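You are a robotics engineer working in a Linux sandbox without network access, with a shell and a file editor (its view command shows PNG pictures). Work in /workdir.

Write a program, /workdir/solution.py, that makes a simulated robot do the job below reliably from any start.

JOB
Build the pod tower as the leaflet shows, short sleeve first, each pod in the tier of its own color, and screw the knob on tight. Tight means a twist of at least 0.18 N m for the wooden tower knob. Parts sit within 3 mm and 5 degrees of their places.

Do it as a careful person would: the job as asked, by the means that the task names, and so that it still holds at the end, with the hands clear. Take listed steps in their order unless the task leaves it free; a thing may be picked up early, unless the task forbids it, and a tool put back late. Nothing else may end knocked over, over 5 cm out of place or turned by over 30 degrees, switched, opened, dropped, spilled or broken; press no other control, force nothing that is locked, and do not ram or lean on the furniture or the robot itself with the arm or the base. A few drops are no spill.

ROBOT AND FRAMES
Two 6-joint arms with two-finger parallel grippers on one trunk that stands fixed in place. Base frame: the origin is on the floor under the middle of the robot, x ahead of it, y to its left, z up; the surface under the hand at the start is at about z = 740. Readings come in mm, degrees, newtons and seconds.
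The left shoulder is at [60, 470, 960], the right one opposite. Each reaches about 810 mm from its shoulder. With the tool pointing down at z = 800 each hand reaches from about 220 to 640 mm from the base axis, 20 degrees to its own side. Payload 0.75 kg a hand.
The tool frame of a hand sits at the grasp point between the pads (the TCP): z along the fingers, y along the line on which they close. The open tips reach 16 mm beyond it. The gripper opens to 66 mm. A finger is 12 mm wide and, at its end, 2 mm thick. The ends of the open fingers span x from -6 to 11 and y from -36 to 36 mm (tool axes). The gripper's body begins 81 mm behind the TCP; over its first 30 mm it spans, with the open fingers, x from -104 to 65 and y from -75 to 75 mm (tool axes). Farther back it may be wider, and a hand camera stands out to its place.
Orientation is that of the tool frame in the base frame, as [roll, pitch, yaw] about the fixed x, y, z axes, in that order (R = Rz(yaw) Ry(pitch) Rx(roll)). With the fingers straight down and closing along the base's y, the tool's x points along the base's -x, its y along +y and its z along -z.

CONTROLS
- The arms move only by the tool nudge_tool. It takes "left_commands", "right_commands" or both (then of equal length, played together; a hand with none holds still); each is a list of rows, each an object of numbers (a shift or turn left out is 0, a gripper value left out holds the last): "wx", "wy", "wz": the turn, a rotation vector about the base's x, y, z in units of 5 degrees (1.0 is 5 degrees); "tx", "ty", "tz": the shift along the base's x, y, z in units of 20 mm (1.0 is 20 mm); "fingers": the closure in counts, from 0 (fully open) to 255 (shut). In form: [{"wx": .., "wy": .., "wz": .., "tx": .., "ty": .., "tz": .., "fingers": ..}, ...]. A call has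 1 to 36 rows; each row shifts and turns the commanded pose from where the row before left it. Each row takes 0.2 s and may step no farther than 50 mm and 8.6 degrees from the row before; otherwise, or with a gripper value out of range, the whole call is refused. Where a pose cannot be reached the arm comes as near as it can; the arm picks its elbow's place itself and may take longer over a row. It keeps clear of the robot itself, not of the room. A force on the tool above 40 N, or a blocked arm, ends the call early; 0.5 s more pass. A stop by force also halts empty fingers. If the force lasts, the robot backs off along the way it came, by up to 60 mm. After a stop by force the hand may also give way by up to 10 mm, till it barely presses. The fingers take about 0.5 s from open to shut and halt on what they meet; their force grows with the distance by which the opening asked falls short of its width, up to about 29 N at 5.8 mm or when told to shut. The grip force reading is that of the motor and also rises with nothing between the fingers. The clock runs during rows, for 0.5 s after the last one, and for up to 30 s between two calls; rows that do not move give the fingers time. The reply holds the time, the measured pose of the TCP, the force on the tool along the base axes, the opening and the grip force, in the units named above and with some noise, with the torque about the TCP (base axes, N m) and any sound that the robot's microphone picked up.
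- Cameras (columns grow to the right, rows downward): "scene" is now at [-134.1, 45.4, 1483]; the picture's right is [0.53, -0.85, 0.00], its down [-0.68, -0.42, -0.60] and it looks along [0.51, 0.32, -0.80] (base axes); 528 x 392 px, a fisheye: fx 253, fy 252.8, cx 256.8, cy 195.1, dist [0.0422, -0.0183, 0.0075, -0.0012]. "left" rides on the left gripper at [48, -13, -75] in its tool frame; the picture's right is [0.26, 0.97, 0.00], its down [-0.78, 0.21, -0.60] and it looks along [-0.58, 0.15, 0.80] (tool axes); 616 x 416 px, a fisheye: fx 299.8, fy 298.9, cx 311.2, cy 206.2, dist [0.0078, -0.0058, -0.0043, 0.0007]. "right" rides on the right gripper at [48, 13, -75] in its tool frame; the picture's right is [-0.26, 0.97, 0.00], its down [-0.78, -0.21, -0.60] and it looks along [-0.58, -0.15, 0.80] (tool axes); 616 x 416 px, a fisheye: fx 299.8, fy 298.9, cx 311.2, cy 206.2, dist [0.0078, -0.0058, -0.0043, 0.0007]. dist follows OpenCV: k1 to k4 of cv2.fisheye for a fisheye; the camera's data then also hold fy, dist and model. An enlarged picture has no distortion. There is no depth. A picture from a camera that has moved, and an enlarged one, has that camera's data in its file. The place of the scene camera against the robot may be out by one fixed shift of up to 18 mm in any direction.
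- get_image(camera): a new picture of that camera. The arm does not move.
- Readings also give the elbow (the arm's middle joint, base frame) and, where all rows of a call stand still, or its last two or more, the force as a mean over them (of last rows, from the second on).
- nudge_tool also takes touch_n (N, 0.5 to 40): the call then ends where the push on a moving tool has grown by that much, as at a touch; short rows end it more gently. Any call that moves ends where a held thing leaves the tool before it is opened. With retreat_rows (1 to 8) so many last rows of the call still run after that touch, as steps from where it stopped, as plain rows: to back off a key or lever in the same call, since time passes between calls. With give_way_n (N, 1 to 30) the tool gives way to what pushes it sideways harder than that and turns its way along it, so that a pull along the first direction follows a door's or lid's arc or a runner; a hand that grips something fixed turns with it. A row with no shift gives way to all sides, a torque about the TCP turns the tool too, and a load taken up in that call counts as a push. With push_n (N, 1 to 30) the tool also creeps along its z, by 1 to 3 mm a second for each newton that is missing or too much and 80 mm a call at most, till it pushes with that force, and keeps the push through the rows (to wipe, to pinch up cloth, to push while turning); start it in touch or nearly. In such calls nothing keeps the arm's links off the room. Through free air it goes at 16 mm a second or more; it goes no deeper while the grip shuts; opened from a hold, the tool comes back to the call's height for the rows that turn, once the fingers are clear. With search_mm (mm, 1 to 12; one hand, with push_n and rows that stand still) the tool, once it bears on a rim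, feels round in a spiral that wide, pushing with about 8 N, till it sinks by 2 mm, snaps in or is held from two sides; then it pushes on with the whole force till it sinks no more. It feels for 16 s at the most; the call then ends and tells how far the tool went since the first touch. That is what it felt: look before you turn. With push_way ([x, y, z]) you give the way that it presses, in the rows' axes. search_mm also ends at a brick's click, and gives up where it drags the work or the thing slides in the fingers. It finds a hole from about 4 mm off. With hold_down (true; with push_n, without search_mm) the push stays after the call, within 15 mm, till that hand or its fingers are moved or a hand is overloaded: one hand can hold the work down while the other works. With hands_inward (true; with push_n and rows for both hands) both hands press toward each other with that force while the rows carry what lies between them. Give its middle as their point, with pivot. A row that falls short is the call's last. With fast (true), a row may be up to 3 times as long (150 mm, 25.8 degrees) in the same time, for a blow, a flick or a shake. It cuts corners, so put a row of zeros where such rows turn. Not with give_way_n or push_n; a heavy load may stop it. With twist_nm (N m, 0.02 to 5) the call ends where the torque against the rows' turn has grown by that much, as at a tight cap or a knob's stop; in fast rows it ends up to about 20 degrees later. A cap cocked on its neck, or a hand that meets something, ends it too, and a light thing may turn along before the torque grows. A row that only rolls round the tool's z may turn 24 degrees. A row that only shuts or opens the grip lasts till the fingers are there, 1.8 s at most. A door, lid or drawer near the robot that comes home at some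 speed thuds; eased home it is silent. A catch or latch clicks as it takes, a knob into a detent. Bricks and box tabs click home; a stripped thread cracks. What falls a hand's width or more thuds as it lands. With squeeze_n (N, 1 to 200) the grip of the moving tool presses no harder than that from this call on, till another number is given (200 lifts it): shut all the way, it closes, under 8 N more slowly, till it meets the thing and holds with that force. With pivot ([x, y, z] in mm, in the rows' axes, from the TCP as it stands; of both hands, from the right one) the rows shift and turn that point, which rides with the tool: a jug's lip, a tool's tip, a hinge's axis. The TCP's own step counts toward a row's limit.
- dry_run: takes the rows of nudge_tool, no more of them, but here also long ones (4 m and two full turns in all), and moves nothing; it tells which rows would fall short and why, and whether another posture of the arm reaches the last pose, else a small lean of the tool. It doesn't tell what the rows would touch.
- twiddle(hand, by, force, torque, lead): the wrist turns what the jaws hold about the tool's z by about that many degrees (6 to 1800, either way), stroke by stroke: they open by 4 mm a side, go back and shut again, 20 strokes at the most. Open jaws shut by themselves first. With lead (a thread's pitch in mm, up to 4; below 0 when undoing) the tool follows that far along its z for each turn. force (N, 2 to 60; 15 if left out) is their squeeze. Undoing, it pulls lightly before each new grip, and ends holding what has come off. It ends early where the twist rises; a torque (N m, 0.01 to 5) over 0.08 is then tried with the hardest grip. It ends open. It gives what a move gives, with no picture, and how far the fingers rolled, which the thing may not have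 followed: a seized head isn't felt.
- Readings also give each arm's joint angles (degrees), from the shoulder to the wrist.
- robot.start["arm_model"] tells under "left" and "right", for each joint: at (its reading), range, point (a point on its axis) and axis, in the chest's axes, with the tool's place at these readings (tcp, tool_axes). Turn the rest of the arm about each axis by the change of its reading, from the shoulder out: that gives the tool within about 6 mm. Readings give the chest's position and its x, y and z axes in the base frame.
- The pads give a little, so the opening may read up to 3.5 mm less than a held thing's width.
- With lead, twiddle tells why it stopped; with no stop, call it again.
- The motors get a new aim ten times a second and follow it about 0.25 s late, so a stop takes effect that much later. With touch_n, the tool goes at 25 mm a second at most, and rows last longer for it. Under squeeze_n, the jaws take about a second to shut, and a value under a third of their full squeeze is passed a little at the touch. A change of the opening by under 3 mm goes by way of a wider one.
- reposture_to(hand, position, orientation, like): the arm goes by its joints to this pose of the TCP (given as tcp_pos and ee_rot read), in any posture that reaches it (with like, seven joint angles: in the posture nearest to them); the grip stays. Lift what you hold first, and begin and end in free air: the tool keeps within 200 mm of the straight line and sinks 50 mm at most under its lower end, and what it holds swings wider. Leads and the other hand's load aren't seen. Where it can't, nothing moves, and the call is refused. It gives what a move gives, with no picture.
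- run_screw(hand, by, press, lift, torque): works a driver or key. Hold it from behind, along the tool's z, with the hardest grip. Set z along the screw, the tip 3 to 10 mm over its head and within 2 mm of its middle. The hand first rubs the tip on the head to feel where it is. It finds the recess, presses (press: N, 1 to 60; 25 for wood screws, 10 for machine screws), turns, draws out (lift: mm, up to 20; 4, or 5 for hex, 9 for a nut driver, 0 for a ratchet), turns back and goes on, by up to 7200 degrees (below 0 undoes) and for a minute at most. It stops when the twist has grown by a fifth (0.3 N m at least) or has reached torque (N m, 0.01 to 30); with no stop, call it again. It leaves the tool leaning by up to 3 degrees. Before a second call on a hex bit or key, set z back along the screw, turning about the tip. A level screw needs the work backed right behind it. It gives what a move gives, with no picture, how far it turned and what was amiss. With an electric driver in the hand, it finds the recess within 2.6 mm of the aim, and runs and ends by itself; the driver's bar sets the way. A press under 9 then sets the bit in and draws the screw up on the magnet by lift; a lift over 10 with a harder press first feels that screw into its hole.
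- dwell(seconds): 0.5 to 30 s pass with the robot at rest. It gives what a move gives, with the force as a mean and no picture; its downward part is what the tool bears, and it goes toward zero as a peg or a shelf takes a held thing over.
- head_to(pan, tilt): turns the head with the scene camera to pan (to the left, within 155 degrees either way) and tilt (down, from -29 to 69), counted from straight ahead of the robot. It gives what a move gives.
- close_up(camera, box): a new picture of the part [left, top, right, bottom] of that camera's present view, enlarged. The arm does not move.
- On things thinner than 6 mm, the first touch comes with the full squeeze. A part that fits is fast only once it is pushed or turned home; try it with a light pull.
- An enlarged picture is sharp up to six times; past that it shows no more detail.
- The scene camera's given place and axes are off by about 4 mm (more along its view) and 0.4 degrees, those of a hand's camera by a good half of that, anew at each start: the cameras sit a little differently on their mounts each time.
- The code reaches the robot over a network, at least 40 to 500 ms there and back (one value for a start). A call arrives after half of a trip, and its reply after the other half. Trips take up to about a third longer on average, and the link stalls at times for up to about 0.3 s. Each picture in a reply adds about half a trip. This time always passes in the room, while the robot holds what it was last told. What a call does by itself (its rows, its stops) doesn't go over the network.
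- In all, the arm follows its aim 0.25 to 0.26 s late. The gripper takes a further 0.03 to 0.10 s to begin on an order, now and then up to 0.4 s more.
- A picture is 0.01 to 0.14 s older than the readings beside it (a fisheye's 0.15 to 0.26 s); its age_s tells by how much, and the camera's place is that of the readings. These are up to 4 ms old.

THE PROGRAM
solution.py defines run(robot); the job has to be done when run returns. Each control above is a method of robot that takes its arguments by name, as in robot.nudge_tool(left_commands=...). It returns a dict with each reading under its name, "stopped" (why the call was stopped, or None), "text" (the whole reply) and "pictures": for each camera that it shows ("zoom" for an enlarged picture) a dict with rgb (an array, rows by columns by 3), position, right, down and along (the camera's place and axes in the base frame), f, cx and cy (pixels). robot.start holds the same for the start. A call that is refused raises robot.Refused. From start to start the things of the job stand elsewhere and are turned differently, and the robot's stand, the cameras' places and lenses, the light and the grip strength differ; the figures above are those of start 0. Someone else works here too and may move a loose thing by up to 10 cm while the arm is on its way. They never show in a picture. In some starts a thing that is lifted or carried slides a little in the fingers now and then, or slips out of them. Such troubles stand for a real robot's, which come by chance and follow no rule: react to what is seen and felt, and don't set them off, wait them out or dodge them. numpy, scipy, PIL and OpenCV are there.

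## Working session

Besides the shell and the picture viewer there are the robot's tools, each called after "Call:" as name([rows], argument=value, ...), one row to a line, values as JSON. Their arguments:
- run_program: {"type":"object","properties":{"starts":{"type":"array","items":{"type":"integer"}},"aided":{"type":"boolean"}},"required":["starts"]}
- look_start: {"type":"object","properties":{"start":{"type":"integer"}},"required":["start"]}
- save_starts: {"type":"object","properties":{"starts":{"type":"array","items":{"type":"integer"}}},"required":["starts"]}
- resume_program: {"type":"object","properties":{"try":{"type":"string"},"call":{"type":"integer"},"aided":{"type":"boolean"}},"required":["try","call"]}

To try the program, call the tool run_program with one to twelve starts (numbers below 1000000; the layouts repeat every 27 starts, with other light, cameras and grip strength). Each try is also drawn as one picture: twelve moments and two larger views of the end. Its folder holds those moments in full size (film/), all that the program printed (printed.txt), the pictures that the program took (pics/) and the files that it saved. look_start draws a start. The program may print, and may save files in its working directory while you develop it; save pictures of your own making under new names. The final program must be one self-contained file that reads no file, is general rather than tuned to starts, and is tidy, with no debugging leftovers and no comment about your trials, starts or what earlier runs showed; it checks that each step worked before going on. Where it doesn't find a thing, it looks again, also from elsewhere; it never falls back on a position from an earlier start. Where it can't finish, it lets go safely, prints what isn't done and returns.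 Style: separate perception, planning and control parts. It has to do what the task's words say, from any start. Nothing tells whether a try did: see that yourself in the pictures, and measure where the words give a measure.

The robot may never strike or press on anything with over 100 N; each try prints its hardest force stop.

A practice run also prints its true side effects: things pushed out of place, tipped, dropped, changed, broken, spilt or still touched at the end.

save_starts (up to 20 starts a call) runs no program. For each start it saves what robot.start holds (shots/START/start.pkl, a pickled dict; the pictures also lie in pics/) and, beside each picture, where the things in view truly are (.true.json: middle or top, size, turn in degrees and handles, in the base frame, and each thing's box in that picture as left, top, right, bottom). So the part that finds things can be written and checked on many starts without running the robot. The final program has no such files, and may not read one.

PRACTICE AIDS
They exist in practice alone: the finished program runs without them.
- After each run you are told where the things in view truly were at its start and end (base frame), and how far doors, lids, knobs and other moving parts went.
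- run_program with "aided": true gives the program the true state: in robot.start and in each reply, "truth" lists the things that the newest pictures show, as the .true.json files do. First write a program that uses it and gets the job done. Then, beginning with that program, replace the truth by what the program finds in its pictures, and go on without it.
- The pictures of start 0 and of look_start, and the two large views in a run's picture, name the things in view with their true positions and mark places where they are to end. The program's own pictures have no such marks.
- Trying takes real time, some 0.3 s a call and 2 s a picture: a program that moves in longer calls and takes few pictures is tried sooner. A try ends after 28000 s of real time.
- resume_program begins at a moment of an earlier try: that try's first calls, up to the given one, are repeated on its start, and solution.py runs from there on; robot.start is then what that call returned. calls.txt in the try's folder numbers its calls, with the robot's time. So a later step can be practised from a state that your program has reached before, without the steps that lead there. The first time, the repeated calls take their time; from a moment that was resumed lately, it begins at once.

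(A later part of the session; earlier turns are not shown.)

Call:
run_program(starts=[2,4,6,7,8,9,10,11,12,13,14,15], aided=true)

```text
start 2: the simulator could not run this start; take another

start 4: the program did not end by itself; ended at 182 s after 49 calls; force stops 0; side effects: none; picture: runs/027_start4/film.png
truly, at the start (base frame, mm): pod tower foot middle [490.0, -8.0, 824.0], turned -88.0 degrees; short spacer sleeve middle [411.0, -118.0, 754.0], turned 171.0 degrees; red tower tier middle [598.0, 205.0, 752.0], turned 148.0 degrees; dark roast pod middle [539.0, 378.0, 762.0], turned 178.0 degrees; dark roast pod middle [416.0, -284.0, 762.0], turned 88.0 degrees; dark roast pod middle [568.0, -114.0, 762.0], turned -5.0 degrees; dark roast pod middle [332.0, 191.0, 762.0], turned -48.0 degrees; long spacer sleeve middle [315.0, 10.0, 767.0], turned -33.0 degrees; green tower tier middle [547.0, -307.0, 752.0], turned -157.0 degrees; decaf pod middle [330.0, -215.0, 762.0], turned -117.0 degrees; decaf pod middle [443.0, 319.0, 762.0], turned 39.0 degrees; decaf pod middle [608.0, 2.0, 762.0], turned -65.0 degrees; decaf pod middle [397.0, -351.0, 762.0], turned 11.0 degrees; brass ferrule middle [363.0, -48.0, 746.0], turned -102.0 degrees; wooden tower knob middle [455.0, 199.0, 757.0], turned 30.0 degrees; whole shallot middle [372.0, -501.0, 755.0], turned -20.0 degrees
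truly, at the end (base frame, mm): pod tower foot middle [490.0, -8.0, 824.0], turned -88.0 degrees; short spacer sleeve middle [411.0, -118.0, 754.0], turned 171.0 degrees; red tower tier middle [598.0, 205.0, 752.0], turned 148.0 degrees; dark roast pod middle [539.0, 378.0, 762.0], turned 178.0 degrees; dark roast pod middle [416.0, -284.0, 762.0], turned 88.0 degrees; dark roast pod middle [568.0, -114.0, 762.0], turned -5.0 degrees; dark roast pod middle [332.0, 191.0, 762.0], turned -48.0 degrees; long spacer sleeve middle [315.0, 10.0, 767.0], turned -33.0 degrees; green tower tier middle [547.0, -307.0, 752.0], turned -157.0 degrees; decaf pod middle [330.0, -215.0, 762.0], turned -117.0 degrees; decaf pod middle [443.0, 319.0, 762.0], turned 39.0 degrees; decaf pod middle [608.0, 2.0, 762.0], turned -65.0 degrees; decaf pod middle [397.0, -351.0, 762.0], turned 11.0 degrees; brass ferrule middle [363.0, -48.0, 746.0], turned -102.0 degrees; wooden tower knob middle [455.0, 199.0, 757.0], turned 30.0 degrees; whole shallot middle [372.0, -501.0, 755.0], turned -20.0 degrees

start 6: the program ran to its end; ended at 1637 s after 749 calls; force stops 0; side effects: none; picture: runs/027_start6/film.png
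truly, at the start (base frame, mm): pod tower foot middle [603.0, 44.0, 824.0], turned -82.0 degrees; short spacer sleeve middle [487.0, 234.0, 754.0], turned 162.0 degrees; red tower tier middle [679.0, 221.0, 752.0], turned -87.0 degrees; dark roast pod middle [414.0, 240.0, 762.0], turned -170.0 degrees; dark roast pod middle [692.0, -77.0, 762.0], turned -144.0 degrees; dark roast pod middle [485.0, -204.0, 762.0], turned 71.0 degrees; dark roast pod middle [460.0, 420.0, 762.0], turned -91.0 degrees; long spacer sleeve middle [562.0, 290.0, 767.0], turned 121.0 degrees; green tower tier middle [685.0, -192.0, 752.0], turned -1.0 degrees; decaf pod middle [470.0, -50.0, 762.0], turned -159.0 degrees; decaf pod middle [620.0, 356.0, 762.0], turned -43.0 degrees; decaf pod middle [522.0, 160.0, 762.0], turned 99.0 degrees; decaf pod middle [490.0, -292.0, 762.0], turned -35.0 degrees; brass ferrule middle [376.0, -75.0, 746.0], turned 113.0 degrees; wooden tower knob middle [393.0, -154.0, 757.0], turned 135.0 degrees
truly, at the end (base frame, mm): pod tower foot middle [460.0, 145.0, 824.0], turned -81.0 degrees; red tower tier middle [460.0, 144.0, 794.0], turned -80.0 degrees; dark roast pod middle [433.0, 105.0, 782.0], turned 7.0 degrees; dark roast pod middle [420.0, 171.0, 782.0], turned -116.0 degrees; dark roast pod middle [499.0, 116.0, 782.0], turned 179.0 degrees; green tower tier middle [459.0, 145.0, 872.0], turned 99.0 degrees; decaf pod middle [498.0, 117.0, 860.0], turned -165.0 degrees; decaf pod middle [420.0, 174.0, 860.0], turned -64.0 degrees; decaf pod middle [488.0, 184.0, 860.0], turned -72.0 degrees; decaf pod middle [431.0, 106.0, 860.0], turned 108.0 degrees; brass ferrule middle [459.0, 145.0, 890.0], turned -163.0 degrees; wooden tower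 knob middle [460.0, 145.0, 917.0], turned -37.0 degrees; whole shallot middle [472.0, -450.0, 755.0], turned -20.0 degrees; brown mailer left front ear middle [443.0, -634.0, 741.0], turned to -0.0 degrees (shut 90.0, open 0.0); brown mailer left inner wall middle [543.0, -561.0, 741.0], turned to 0.0 degrees (shut 90.0, open 0.0); brown mailer left wall top middle [543.0, -595.0, 741.0], turned to 0.0 degrees (shut 90.0, open 0.0)
truly, parts that move: brown mailer left front ear turns from 90 (shut) to 0 (open) degrees: -0 at the start, -0 to -0 on the way, -0 at the end; brown mailer left inner wall turns from 90 (shut) to 0 (open) degrees: 0 at the start, 0 to 0 on the way, 0 at the end; brown mailer left wall top turns from 90 (shut) to 0 (open) degrees: 0 at the start, 0 to 0 on the way, 0 at the end
Setback: the green tier slipped out of the fingers.
Stopped: the tower is not to be seen. Not done: knob, tightening the knob.

start 7: the program did not end by itself; ended at 118 s after 39 calls; force stops 0; side effects: none; picture: runs/027_start7/film.png
truly, at the start (base frame, mm): pod tower foot middle [460.0, -7.0, 824.0], turned -85.0 degrees; short spacer sleeve middle [313.0, -242.0, 754.0], turned 152.0 degrees; red tower tier middle [443.0, 187.0, 752.0], turned -65.0 degrees; dark roast pod middle [338.0, -121.0, 762.0], turned 81.0 degrees; dark roast pod middle [334.0, -320.0, 762.0], turned -124.0 degrees; dark roast pod middle [550.0, -148.0, 762.0], turned 86.0 degrees; dark roast pod middle [445.0, 399.0, 762.0], turned 21.0 degrees; long spacer sleeve middle [270.0, 284.0, 767.0], turned -24.0 degrees; green tower tier middle [452.0, -346.0, 752.0], turned 8.0 degrees; decaf pod middle [300.0, 37.0, 762.0], turned -80.0 degrees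; decaf pod middle [498.0, 325.0, 762.0], turned -88.0 degrees; decaf pod middle [342.0, 326.0, 762.0], turned 2.0 degrees; decaf pod middle [458.0, -145.0, 762.0], turned -174.0 degrees; brass ferrule middle [280.0, 171.0, 746.0], turned 164.0 degrees; wooden tower knob middle [579.0, 49.0, 757.0], turned 33.0 degrees; rosemary carton middle [470.0, -495.0, 751.0], turned -5.0 degrees
truly, at the end (base frame, mm): pod tower foot middle [460.0, -7.0, 824.0], turned -85.0 degrees; short spacer sleeve middle [313.0, -242.0, 754.0], turned 152.0 degrees; red tower tier middle [443.0, 187.0, 752.0], turned -65.0 degrees; dark roast pod middle [338.0, -121.0, 762.0], turned 81.0 degrees; dark roast pod middle [334.0, -320.0, 762.0], turned -124.0 degrees; dark roast pod middle [550.0, -148.0, 762.0], turned 86.0 degrees; dark roast pod middle [445.0, 399.0, 762.0], turned 21.0 degrees; long spacer sleeve middle [270.0, 284.0, 767.0], turned -24.0 degrees; green tower tier middle [452.0, -346.0, 752.0], turned 8.0 degrees; decaf pod middle [300.0, 37.0, 762.0], turned -80.0 degrees; decaf pod middle [498.0, 325.0, 762.0], turned -88.0 degrees; decaf pod middle [342.0, 326.0, 762.0], turned 2.0 degrees; decaf pod middle [458.0, -145.0, 762.0], turned -174.0 degrees; brass ferrule middle [280.0, 171.0, 746.0], turned 164.0 degrees; wooden tower knob middle [579.0, 49.0, 757.0], turned 33.0 degrees; whole shallot middle [322.0, -501.0, 755.0], turned -20.0 degrees

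start 8: the simulator could not run this start; take another

start 9: the program ran to its end; ended at 1376 s after 618 calls; force stops 0; side effects: none; picture: runs/027_start9/film.png
truly, at the start (base frame, mm): pod tower foot middle [553.0, 70.0, 824.0], turned -163.0 degrees; short spacer sleeve middle [434.0, 162.0, 754.0], turned -49.0 degrees; red tower tier middle [587.0, 251.0, 752.0], turned 64.0 degrees; dark roast pod middle [443.0, 272.0, 762.0], turned -100.0 degrees; dark roast pod middle [446.0, -371.0, 762.0], turned -83.0 degrees; dark roast pod middle [281.0, -80.0, 762.0], turned 173.0 degrees; dark roast pod middle [525.0, 377.0, 762.0], turned -82.0 degrees; long spacer sleeve middle [356.0, 16.0, 767.0], turned -120.0 degrees; green tower tier middle [556.0, -141.0, 752.0], turned -104.0 degrees; decaf pod middle [362.0, -57.0, 762.0], turned -145.0 degrees; decaf pod middle [391.0, 354.0, 762.0], turned -62.0 degrees; decaf pod middle [318.0, 142.0, 762.0], turned 157.0 degrees; decaf pod middle [489.0, -265.0, 762.0], turned 43.0 degrees; brass ferrule middle [324.0, -199.0, 746.0], turned 140.0 degrees; wooden tower knob middle [439.0, -109.0, 757.0], turned 58.0 degrees
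truly, at the end (base frame, mm): pod tower foot middle [391.0, 61.0, 824.0], turned -160.0 degrees; red tower tier middle [391.0, 60.0, 794.0], turned 21.0 degrees; dark roast pod middle [347.0, 81.0, 782.0], turned -169.0 degrees; dark roast pod middle [371.0, 17.0, 782.0], turned 134.0 degrees; dark roast pod middle [436.0, 41.0, 782.0], turned 81.0 degrees; dark roast pod middle [410.0, 104.0, 782.0], turned 42.0 degrees; long spacer sleeve middle [392.0, 60.0, 833.0], turned 104.0 degrees; green tower tier middle [391.0, 61.0, 872.0], turned 17.0 degrees; decaf pod middle [348.0, 83.0, 860.0], turned -57.0 degrees; decaf pod middle [414.0, 104.0, 860.0], turned -15.0 degrees; decaf pod middle [434.0, 39.0, 860.0], turned -160.0 degrees; decaf pod middle [369.0, 18.0, 860.0], turned 62.0 degrees; brass ferrule middle [391.0, 60.0, 890.0], turned 55.0 degrees; wooden tower knob middle [391.0, 61.0, 913.0], turned -64.0 degrees; whole shallot middle [372.0, -451.0, 755.0], turned -20.0 degrees; brown mailer left front ear middle [343.0, -634.0, 741.0], turned to -0.0 degrees (shut 90.0, open 0.0)
truly, parts that move: brown mailer left front ear turns from 90 (shut) to 0 (open) degrees: -0 at the start, -0 to -0 on the way, -0 at the end
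Setback: could not get the green tier over the stud.
The tower is built and the knob is tight.

start 10: the simulator could not run this start; take another

start 11: the program ran to its end; ended at 1524 s after 607 calls; force stops 0; side effects: none; picture: runs/027_start11/film.png
truly, at the start (base frame, mm): pod tower foot middle [583.0, 76.0, 824.0], turned -79.0 degrees; short spacer sleeve middle [356.0, 133.0, 754.0], turned 38.0 degrees; red tower tier middle [599.0, 320.0, 752.0], turned -149.0 degrees; dark roast pod middle [392.0, 243.0, 762.0], turned 90.0 degrees; dark roast pod middle [401.0, -134.0, 762.0], turned 3.0 degrees; dark roast pod middle [507.0, -230.0, 762.0], turned 175.0 degrees; dark roast pod middle [466.0, 362.0, 762.0], turned 136.0 degrees; long spacer sleeve middle [483.0, 189.0, 767.0], turned 51.0 degrees; green tower tier middle [580.0, -80.0, 752.0], turned 91.0 degrees; decaf pod middle [393.0, -246.0, 762.0], turned -82.0 degrees; decaf pod middle [366.0, 327.0, 762.0], turned -12.0 degrees; decaf pod middle [440.0, 109.0, 762.0], turned -73.0 degrees; decaf pod middle [333.0, 60.0, 762.0], turned 140.0 degrees; brass ferrule middle [469.0, -81.0, 746.0], turned 171.0 degrees; wooden tower knob middle [449.0, 13.0, 757.0], turned 27.0 degrees; whole shallot middle [372.0, -451.0, 755.0], turned -20.0 degrees
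truly, at the end (base frame, mm): pod tower foot middle [401.0, 91.0, 824.0], turned -77.0 degrees; red tower tier middle [401.0, 91.0, 794.0], turned -77.0 degrees; dark roast pod middle [360.0, 117.0, 782.0], turned -122.0 degrees; dark roast pod middle [442.0, 66.0, 782.0], turned -58.0 degrees; dark roast pod middle [376.0, 51.0, 782.0], turned 129.0 degrees; dark roast pod middle [427.0, 132.0, 782.0], turned 133.0 degrees; green tower tier middle [401.0, 91.0, 872.0], turned -170.0 degrees; decaf pod middle [441.0, 63.0, 860.0], turned -144.0 degrees; decaf pod middle [373.0, 52.0, 860.0], turned -122.0 degrees; decaf pod middle [428.0, 130.0, 860.0], turned -63.0 degrees; decaf pod middle [361.0, 118.0, 860.0], turned 120.0 degrees; brass ferrule middle [401.0, 91.0, 890.0], turned 138.0 degrees; wooden tower knob middle [401.0, 91.0, 913.0], turned 46.0 degrees; whole shallot middle [372.0, -451.0, 755.0], turned -20.0 degrees; brown mailer left front ear middle [343.0, -634.0, 741.0], turned to -0.0 degrees (shut 90.0, open 0.0); brown mailer left inner wall middle [443.0, -561.0, 741.0], turned to 0.0 degrees (shut 90.0, open 0.0)
truly, parts that move: brown mailer left front ear turns from 90 (shut) to 0 (open) degrees: -0 at the start, -0 to -0 on the way, -0 at the end; brown mailer left inner wall turns from 90 (shut) to 0 (open) degrees: 0 at the start, 0 to 0 on the way, 0 at the end
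Setback: the knob is no longer where it was.
The tower is built and the knob is tight.

start 12: the program did not end by itself; ended at 128 s after 42 calls; force stops 0; side effects: none; picture: runs/027_start12/film.png
truly, at the start (base frame, mm): pod tower foot middle [533.0, -74.0, 824.0], turned -164.0 degrees; short spacer sleeve middle [432.0, 65.0, 754.0], turned 44.0 degrees; red tower tier middle [560.0, 150.0, 752.0], turned 1.0 degrees; dark roast pod middle [354.0, 61.0, 762.0], turned 88.0 degrees; dark roast pod middle [290.0, -238.0, 762.0], turned 33.0 degrees; dark roast pod middle [378.0, -254.0, 762.0], turned 38.0 degrees; dark roast pod middle [309.0, 360.0, 762.0], turned -104.0 degrees; long spacer sleeve middle [288.0, 227.0, 767.0], turned -68.0 degrees; green tower tier middle [531.0, -298.0, 752.0], turned -151.0 degrees; decaf pod middle [380.0, -49.0, 762.0], turned 161.0 degrees; decaf pod middle [587.0, 262.0, 762.0], turned -109.0 degrees; decaf pod middle [413.0, 182.0, 762.0], turned 132.0 degrees; decaf pod middle [304.0, -366.0, 762.0], turned -10.0 degrees; brass ferrule middle [280.0, -39.0, 746.0], turned 173.0 degrees; wooden tower knob middle [361.0, -124.0, 757.0], turned -47.0 degrees; whole shallot middle [322.0, -501.0, 755.0], turned -20.0 degrees
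truly, at the end (base frame, mm): pod tower foot middle [533.0, -74.0, 824.0], turned -164.0 degrees; short spacer sleeve middle [432.0, 65.0, 754.0], turned 44.0 degrees; red tower tier middle [560.0, 150.0, 752.0], turned 1.0 degrees; dark roast pod middle [354.0, 61.0, 762.0], turned 88.0 degrees; dark roast pod middle [290.0, -238.0, 762.0], turned 33.0 degrees; dark roast pod middle [378.0, -254.0, 762.0], turned 38.0 degrees; dark roast pod middle [309.0, 360.0, 762.0], turned -104.0 degrees; long spacer sleeve middle [288.0, 227.0, 767.0], turned -68.0 degrees; green tower tier middle [531.0, -298.0, 752.0], turned -151.0 degrees; decaf pod middle [380.0, -49.0, 762.0], turned 161.0 degrees; decaf pod middle [587.0, 262.0, 762.0], turned -109.0 degrees; decaf pod middle [413.0, 182.0, 762.0], turned 132.0 degrees; decaf pod middle [304.0, -366.0, 762.0], turned -10.0 degrees; brass ferrule middle [280.0, -39.0, 746.0], turned 173.0 degrees; wooden tower knob middle [361.0, -124.0, 757.0], turned -47.0 degrees; rosemary carton middle [470.0, -495.0, 751.0], turned -5.0 degrees

start 13: the program ran to its end; ended at 1315 s after 517 calls; force stops 0; side effects: none; picture: runs/027_start13/film.png
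truly, at the start (base frame, mm): pod tower foot middle [437.0, 146.0, 824.0], turned 179.0 degrees; short spacer sleeve middle [581.0, 138.0, 754.0], turned 96.0 degrees; red tower tier middle [594.0, 277.0, 752.0], turned 0.0 degrees; dark roast pod middle [434.0, -80.0, 762.0], turned -127.0 degrees; dark roast pod middle [563.0, -199.0, 762.0], turned -150.0 degrees; dark roast pod middle [389.0, -171.0, 762.0], turned -57.0 degrees; dark roast pod middle [312.0, 80.0, 762.0], turned -46.0 degrees; long spacer sleeve middle [363.0, -44.0, 767.0], turned -178.0 degrees; green tower tier middle [580.0, -62.0, 752.0], turned 75.0 degrees; decaf pod middle [312.0, -124.0, 762.0], turned 71.0 degrees; decaf pod middle [378.0, 484.0, 762.0], turned 8.0 degrees; decaf pod middle [453.0, 433.0, 762.0], turned 69.0 degrees; decaf pod middle [523.0, -293.0, 762.0], turned -147.0 degrees; brass ferrule middle [597.0, 81.0, 746.0], turned 130.0 degrees; wooden tower knob middle [464.0, 302.0, 757.0], turned 129.0 degrees; whole shallot middle [372.0, -401.0, 755.0], turned -20.0 degrees
truly, at the end (base frame, mm): pod tower foot middle [393.0, 95.0, 824.0], turned -179.0 degrees; red tower tier middle [393.0, 95.0, 794.0], turned 91.0 degrees; dark roast pod middle [427.0, 62.0, 782.0], turned -171.0 degrees; dark roast pod middle [359.0, 128.0, 782.0], turned -91.0 degrees; dark roast pod middle [360.0, 60.0, 782.0], turned 73.0 degrees; green tower tier middle [393.0, 95.0, 872.0], turned 90.0 degrees; decaf pod middle [425.0, 61.0, 860.0], turned -36.0 degrees; decaf pod middle [427.0, 129.0, 860.0], turned 177.0 degrees; decaf pod middle [358.0, 61.0, 860.0], turned -2.0 degrees; decaf pod middle [358.0, 129.0, 860.0], turned -44.0 degrees; brass ferrule middle [392.0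, 96.0, 890.0], turned 160.0 degrees; wooden tower knob middle [393.0, 95.0, 913.0], turned -156.0 degrees; brown mailer left front ear middle [343.0, -584.0, 741.0], turned to -0.0 degrees (shut 90.0, open 0.0); whole shallot middle [372.0, -401.0, 755.0], turned -20.0 degrees; brown mailer left wall top middle [443.0, -545.0, 741.0], turned to 0.0 degrees (shut 90.0, open 0.0); brown mailer left inner wall middle [443.0, -511.0, 741.0], turned to 0.0 degrees (shut 90.0, open 0.0)
truly, parts that move: brown mailer left front ear turns from 90 (shut) to 0 (open) degrees: -0 at the start, -0 to -0 on the way, -0 at the end; brown mailer left wall top turns from 90 (shut) to 0 (open) degrees: 0 at the start, 0 to 0 on the way, 0 at the end; brown mailer left inner wall turns from 90 (shut) to 0 (open) degrees: 0 at the start, 0 to 0 on the way, 0 at the end
The tower is built and the knob is tight.

start 14: the program ran to its end; ended at 1384 s after 569 calls; force stops 0; side effects: none; picture: runs/027_start14/film.png
truly, at the start (base frame, mm): pod tower foot middle [461.0, -52.0, 824.0], turned -93.0 degrees; short spacer sleeve middle [641.0, -179.0, 754.0], turned 19.0 degrees; red tower tier middle [541.0, 115.0, 752.0], turned -72.0 degrees; dark roast pod middle [659.0, 240.0, 762.0], turned -78.0 degrees; dark roast pod middle [350.0, -263.0, 762.0], turned 11.0 degrees; dark roast pod middle [408.0, -165.0, 762.0], turned -98.0 degrees; dark roast pod middle [314.0, 16.0, 762.0], turned 83.0 degrees; long spacer sleeve middle [311.0, -118.0, 767.0], turned 148.0 degrees; green tower tier middle [591.0, -316.0, 752.0], turned 1.0 degrees; decaf pod middle [576.0, -155.0, 762.0], turned -155.0 degrees; decaf pod middle [490.0, 305.0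, 762.0], turned -100.0 degrees; decaf pod middle [369.0, 88.0, 762.0], turned 89.0 degrees; decaf pod middle [369.0, -360.0, 762.0], turned 135.0 degrees; brass ferrule middle [416.0, -242.0, 746.0], turned 2.0 degrees; wooden tower knob middle [606.0, -18.0, 757.0], turned -72.0 degrees; whole shallot middle [372.0, -551.0, 755.0], turned -20.0 degrees
truly, at the end (base frame, mm): pod tower foot middle [412.0, -96.0, 824.0], turned -93.0 degrees; red tower tier middle [412.0, -96.0, 794.0], turned 175.0 degrees; dark roast pod middle [448.0, -65.0, 782.0], turned -127.0 degrees; dark roast pod middle [444.0, -131.0, 782.0], turned -129.0 degrees; dark roast pod middle [381.0, -59.0, 782.0], turned -84.0 degrees; dark roast pod middle [376.0, -128.0, 782.0], turned -13.0 degrees; long spacer sleeve middle [412.0, -97.0, 833.0], turned -160.0 degrees; green tower tier middle [412.0, -96.0, 872.0], turned -92.0 degrees; decaf pod middle [447.0, -63.0, 860.0], turned -150.0 degrees; decaf pod middle [444.0, -132.0, 860.0], turned -26.0 degrees; decaf pod middle [377.0, -128.0, 860.0], turned 72.0 degrees; decaf pod middle [379.0, -61.0, 860.0], turned -102.0 degrees; brass ferrule middle [412.0, -96.0, 890.0], turned 1.0 degrees; wooden tower knob middle [412.0, -96.0, 913.0], turned -124.0 degrees; whole shallot middle [372.0, -551.0, 755.0], turned -20.0 degrees; brown mailer left inner wall middle [443.0, -661.0, 741.0], turned to 0.0 degrees (shut 90.0, open 0.0)
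truly, parts that move: brown mailer left inner wall turns from 90 (shut) to 0 (open) degrees: 0 at the start, 0 to 0 on the way, 0 at the end; brown mailer left front ear turns from 90 (shut) to 0 (open) degrees: -0 at the start, -0 to -0 on the way, -0 at the end
Setback: could not get the ferrule over the stud.
The tower is built and the knob is tight.

start 15: the program ran to its end; ended at 1678 s after 573 calls; force stops 0; side effects: none; picture: runs/027_start15/film.png
truly, at the start (base frame, mm): pod tower foot middle [577.0, -117.0, 824.0], turned -166.0 degrees; short spacer sleeve middle [457.0, -186.0, 754.0], turned -141.0 degrees; red tower tier middle [572.0, 202.0, 752.0], turned 0.0 degrees; dark roast pod middle [430.0, 303.0, 762.0], turned -4.0 degrees; dark roast pod middle [630.0, -352.0, 762.0], turned 76.0 degrees; dark roast pod middle [318.0, -354.0, 762.0], turned 134.0 degrees; dark roast pod middle [423.0, 223.0, 762.0], turned -175.0 degrees; long spacer sleeve middle [312.0, 40.0, 767.0], turned -176.0 degrees; green tower tier middle [512.0, -286.0, 752.0], turned -175.0 degrees; decaf pod middle [349.0, -103.0, 762.0], turned 16.0 degrees; decaf pod middle [321.0, 230.0, 762.0], turned 95.0 degrees; decaf pod middle [371.0, 53.0, 762.0], turned -55.0 degrees; decaf pod middle [491.0, -414.0, 762.0], turned -50.0 degrees; brass ferrule middle [310.0, -194.0, 746.0], turned -65.0 degrees; wooden tower knob middle [566.0, 43.0, 757.0], turned 87.0 degrees; whole shallot middle [372.0, -551.0, 755.0], turned -20.0 degrees
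truly, at the end (base frame, mm): pod tower foot middle [383.0, -90.0, 824.0], turned -169.0 degrees; red tower tier middle [383.0, -90.0, 794.0], turned 10.0 degrees; dark roast pod middle [343.0, -64.0, 782.0], turned -144.0 degrees; dark roast pod middle [356.0, -130.0, 782.0], turned -153.0 degrees; dark roast pod middle [422.0, -117.0, 782.0], turned 11.0 degrees; dark roast pod middle [410.0, -51.0, 782.0], turned -104.0 degrees; long spacer sleeve middle [383.0, -89.0, 833.0], turned 150.0 degrees; green tower tier middle [384.0, -90.0, 872.0], turned 11.0 degrees; decaf pod middle [423.0, -118.0, 860.0], turned 103.0 degrees; decaf pod middle [410.0, -50.0, 860.0], turned -58.0 degrees; decaf pod middle [356.0, -131.0, 860.0], turned -14.0 degrees; decaf pod middle [343.0, -64.0, 860.0], turned 21.0 degrees; brass ferrule middle [382.0, -90.0, 890.0], turned -159.0 degrees; wooden tower knob middle [400.0, -420.0, 760.0], turned -65.0 degrees; whole shallot middle [372.0, -551.0, 755.0], turned -20.0 degrees; brown mailer left front ear middle [344.0, -734.0, 741.0], turned to -0.0 degrees (shut 90.0, open 0.0)
truly, parts that move: brown mailer left front ear turns from 90 (shut) to 0 (open) degrees: -0 at the start, -0 to -0 on the way, -0 at the end
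Setback: the knob is no longer where it was.
Setback: could not seat the knob as it now lies in the fingers.
Setback: could not find the knob.
Setback: could not find the knob.
Setback: could not find the knob.
Setback: the knob is no longer where it was.
Stopped: the tower is not to be seen. Not done: knob, tightening the knob.
```

```bash
cd /workdir; free -m; cat /sys/fs/cgroup/memory.max /sys/fs/cgroup/memory.events 2>/dev/null; df -h /workdir | tail -1; du -sh runs; for s in 4 7 12 2 8; do echo == $s; ls runs/027_start$s 2>/dev/null| head; tail -3 runs/027_start$s/printed.txt; tail -2 runs/027_start$s/log.txt; done 2>&1 | cut -c1-200; for s in 6 9 11 13 14 15; do tail -1 runs/027_start$s/log.txt; done; ps aux --sort=-rss | head -5 | cut -c1-150
```

```text
               total        used        free      shared  buff/cache   available
Mem:            3984         363        3213          13         633        3620
Swap:              0           0           0
/dev/vda        252G  4.1G   78G   5% /
2.5G	runs
== 4
calls.txt
film
film.png
pics
printed.txt
solution.py
tail: cannot open 'runs/027_start4/log.txt' for reading: No such file or directory
== 7
calls.txt
film
film.png
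pics
printed.txt
solution.py
tail: cannot open 'runs/027_start7/log.txt' for reading: No such file or directory
== 12
calls.txt
film
film.png
pics
printed.txt
solution.py
tail: cannot open 'runs/027_start12/log.txt' for reading: No such file or directory
== 2
pics
printed.txt
solution.py
tail: cannot open 'runs/027_start2/log.txt' for reading: No such file or directory
== 8
pics
printed.txt
solution.py
tail: cannot open 'runs/027_start8/log.txt' for reading: No such file or directory
 749  1636 END real 2855 cpu 235
 618  1375 END real 2608 cpu 138
 607  1522 END real 2699 cpu 138
 517  1313 END real 2443 cpu 127
 569  1382 END real 2611 cpu 138
 573  1676 END real 2762 cpu 289
USER       PID %CPU %MEM    VSZ   RSS TTY      STAT START   TIME COMMAND
root         1  0.4  0.3  65716 13852 ?        S<Ll Dec23   1:58 /process_api --firecracker-init --addr 0.0.0.0:2024 --max-ws-buffer-size 32768 --bloc
agent    11741  0.0  0.1   7112  4212 ?        R    00:46   0:00 ps aux --sort=-rss
agent      444  0.0  0.0   6260  3512 ?        Ss   Dec23   0:00 bash /dev/fd/3
```

```bash
cd /workdir && for s in 6 9 11 13 14 15; do echo == $s; grep -E "SETBACK|STOP|straighten|FALLEN|TRUE|BAD" runs/027_start$s/log.txt | cut -c1-260; done; echo; sed -n '/place Pl(.* thread/,$p' runs/027_start6/log.txt | cut -c1-170
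```

```text
== 6
 374   892   SETBACK the green tier slipped out of the fingers
 375   893   STOP stopped in row 1 (right hand): the held thing left the tool; the commanded pose is now the measured one
 375   893   SETBACK could not move freely
== 9
 348   828   SETBACK could not get the green tier over the stud
 599  1346       STOP stopped in row 36 (left hand): the torque grew by the amount asked; the commanded pose is now the measured one
== 11
  89   312   SETBACK the knob is no longer where it was
 589  1492       STOP stopped in row 35 (left hand): the torque grew by the amount asked; the commanded pose is now the measured one
== 13
  44   166   SETBACK could not move freely
 132   414     STOP stopped in row 8 (left hand): the force on the tool changed by as much as was asked; the commanded pose now lies on the row's line, as far along as the tool got
 281   754     STOP stopped in row 10 (right hand): the force on the tool changed by as much as was asked; the commanded pose now lies on the row's line, as far along as the tool got
 504  1294       STOP stopped in row 11 (left hand): the torque grew by the amount asked; the commanded pose is now the measured one
== 14
 425  1046   SETBACK could not get the ferrule over the stud
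 444  1087     STOP stopped in row 9 (right hand): the force on the tool changed by as much as was asked; the commanded pose now lies on the row's line, as far along as the tool got
 556  1363       STOP stopped in row 4 (right hand): the torque grew by the amount asked; the commanded pose is now the measured one
== 15
 108   362   SETBACK the knob is no longer where it was
 112   368 survey  => tower 1 loose 14 missing [] | foot err [-0.6 -0.  -0. ] yaw 0.5 skews [] | FALLEN knob@[468.3  84.2 774. ] lean 180 (6s)
 122   423   SETBACK could not seat the knob as it now lies in the fingers
 137   453 survey  => tower 1 loose 13 missing ['knob'] | foot err [-0.5 -0.  -0. ] yaw 0.5 skews [] | TRUE knob [([400.0, -420.0, 760.0], 134)] (6s)
 164   523 survey  => tower 2 loose 12 missing ['knob'] | foot err [-0.5 -0.2 -0. ] yaw 0.5 skews [] | TRUE knob [([400.0, -420.0, 760.0], 134)] (7s)
 188   585     STOP stopped in row 10 (left hand): the force on the tool changed by as much as was asked; the commanded pose now lies on the row's line, as far along as the tool got
 197   605 survey  => tower 3 loose 11 missing ['knob'] | foot err [-0.3 -0.  -0. ] yaw 0.9 skews ['-0.5/0.0'] | TRUE knob [([400.0, -420.0, 760.0], 134)] (7s)
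 221   668 survey  => tower 4 loose 10 missing ['knob'] | foot err [-0.2 -0.1 -0. ] yaw 0.8 skews ['0.3/1.0'] | TRUE knob [([400.0, -420.0, 760.0], 134)] (7s)
 243   732 survey  => tower 5 loose 9 missing ['knob'] | foot err [ 0.  -0.2 -0. ] yaw 0.5 skews ['-0.4/-1.0'] | TRUE knob [([400.0, -420.0, 760.0], 134)] (6s)
 270   796 survey  => tower 6 loose 8 missing ['knob'] | foot err [ 0.1 -0.3 -0. ] yaw 0.4 skews ['-0.3/-1.0'] | TRUE knob [([400.0, -420.0, 760.0], 134)] (7s)
 290   849 survey  => tower 7 loose 7 missing ['knob'] | foot err [ 0.2 -0.2 -0. ] yaw 0.7 skews ['-0.6/-1.0'] | TRUE knob [([400.0, -420.0, 760.0], 134)] (6s)
 317   914 survey  => tower 8 loose 6 missing ['knob'] | foot err [ 0.2 -0.2 -0. ] yaw 0.6 skews ['-0.6/-1.0'] | TRUE knob [([400.0, -420.0, 760.0], 134)] (7s)
 346   990 survey  => tower 9 loose 5 missing ['knob'] | foot err [ 0.2 -0.  -0. ] yaw 0.8 skews ['-0.4/-1.0', '-0.1/0.0'] | TRUE knob [([400.0, -420.0, 760.0], 134)] (7s)
 366  1044 survey  => tower 10 loose 4 missing ['knob'] | foot err [ 0.2 -0.1  0. ] yaw 0.8 skews ['-0.4/-1.0', '0.1/0.0'] | TRUE knob [([400.0, -420.0, 760.0], 134)] (7s)
 390  1107 survey  => tower 11 loose 3 missing ['knob'] | foot err [ 0.2 -0.2  0. ] yaw 0.6 skews ['-0.2/-1.0', '-0.2/0.0'] | TRUE knob [([400.0, -420.0, 760.0], 134)] (7s)
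 417  1170 survey  => tower 12 loose 2 missing ['knob'] | foot err [ 0.2 -0.1  0. ] yaw 0.7 skews ['-0.3/-1.0', '-0.2/0.0'] | TRUE knob [([400.0, -420.0, 760.0], 134)] (6s)
 444  1230 survey  => tower 13 loose 1 missing ['knob'] | foot err [ 0.3 -0.3  0. ] yaw 0.7 skews ['-0.3/-1.0', '-0.2/0.0'] | TRUE knob [([400.0, -420.0, 760.0], 134)] (6s)
 471  1288 survey  => tower 14 loose 0 missing ['knob'] | foot err [ 0.2 -0.3  0. ] yaw 0.7 skews ['-0.3/-1.0', '-0.2/0.0'] | TRUE knob [([400.0, -420.0, 760.0], 134)] (6s)
 497  1393   SETBACK could not find the knob
 501  1401 survey  => tower 14 loose 0 missing ['knob'] | foot err [ 0.3 -0.3  0. ] yaw 0.8 skews ['-0.3/-1.0', '-0.3/0.0'] | TRUE knob [([400.0, -420.0, 760.0], 134)] (7s)
 527  1508   SETBACK could not find the knob
 531  1515 survey  => tower 14 loose 0 missing ['knob'] | foot err [ 0.2 -0.3  0. ] yaw 0.8 skews ['-0.4/-1.0', '-0.3/0.0'] | TRUE knob [([400.0, -420.0, 760.0], 134)] (7s)
 557  1623   SETBACK could not find the knob
 561  1630 survey  => tower 14 loose 0 missing ['knob'] | foot err [ 0.2 -0.3  0. ] yaw 0.7 skews ['-0.4/-1.0', '-0.4/0.0'] | TRUE knob [([400.0, -420.0, 760.0], 134)] (6s)
 569  1669   SETBACK the knob is no longer where it was

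 704  1546 place Pl(left thread [457.7 142.5 896.8] rel0)
 710  1555   sight_load  => 0.90 moved [ 0.8  0.5 -0.4] turned [-0.   0.5  0. ] err [-2.  -3.4 -0.3] lean 0.8/1 
 710  1555   sight_tower  => 0.73 tip moved [-0.3 -1.1  0.2] yaw -0.1 err [-2.6 -3.5  1. ] yaw -0.1 lean 0.7/0 
 714  1560   glide  => True miss [-0.4 -0.1 -0.6] 
 715  1561   lower  => True miss [-0.  -0.5  0.7] F [1.4, -1.1, 1.2] 
 716  1561   sight_load  => 0.94 moved [0.1 0.  0.1] turned [-0.2 -0.1  0. ] err [-2.1 -3.3  0.6] lean 1.0/1 
 716  1561   catch_thread left [457.3 141.6 910. ]
 718  1572     stroke  => True twist 0.00 q5 -160 z 931.4 
 719  1572     sight_load  => 0.85 moved [ 0.  -0.7  1. ] turned [-0.3  0.8  0. ] err [-2.3 -2.7 -0.5] lean 0.6/0 
 719  1572   turn_knob left knob@[457.6 141.3 900.5]
 724  1586     sight_part knob@[457.6 141.3 900.5] => 0.89 moved [0.1 0.1 0.4] err [-2.3 -3.6 -0. ] 
 725  1588     settle  => True miss [-0.4  0.3  1.6] 
 726  1589     fingers  => 32.7 
 728  1599     stroke  => True twist 0.04 q5 -159 z 933.3 
 733  1614     sight_part knob@[457.7 141.4 901. ] => 0.82 moved [ 0.   0.1 -1. ] err [-2.3 -3.5 -0.1] 
 742  1624     settle  => False miss [ 1.3 -1.  -0.7] 
 749  1636 END real 2855 cpu 235
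```

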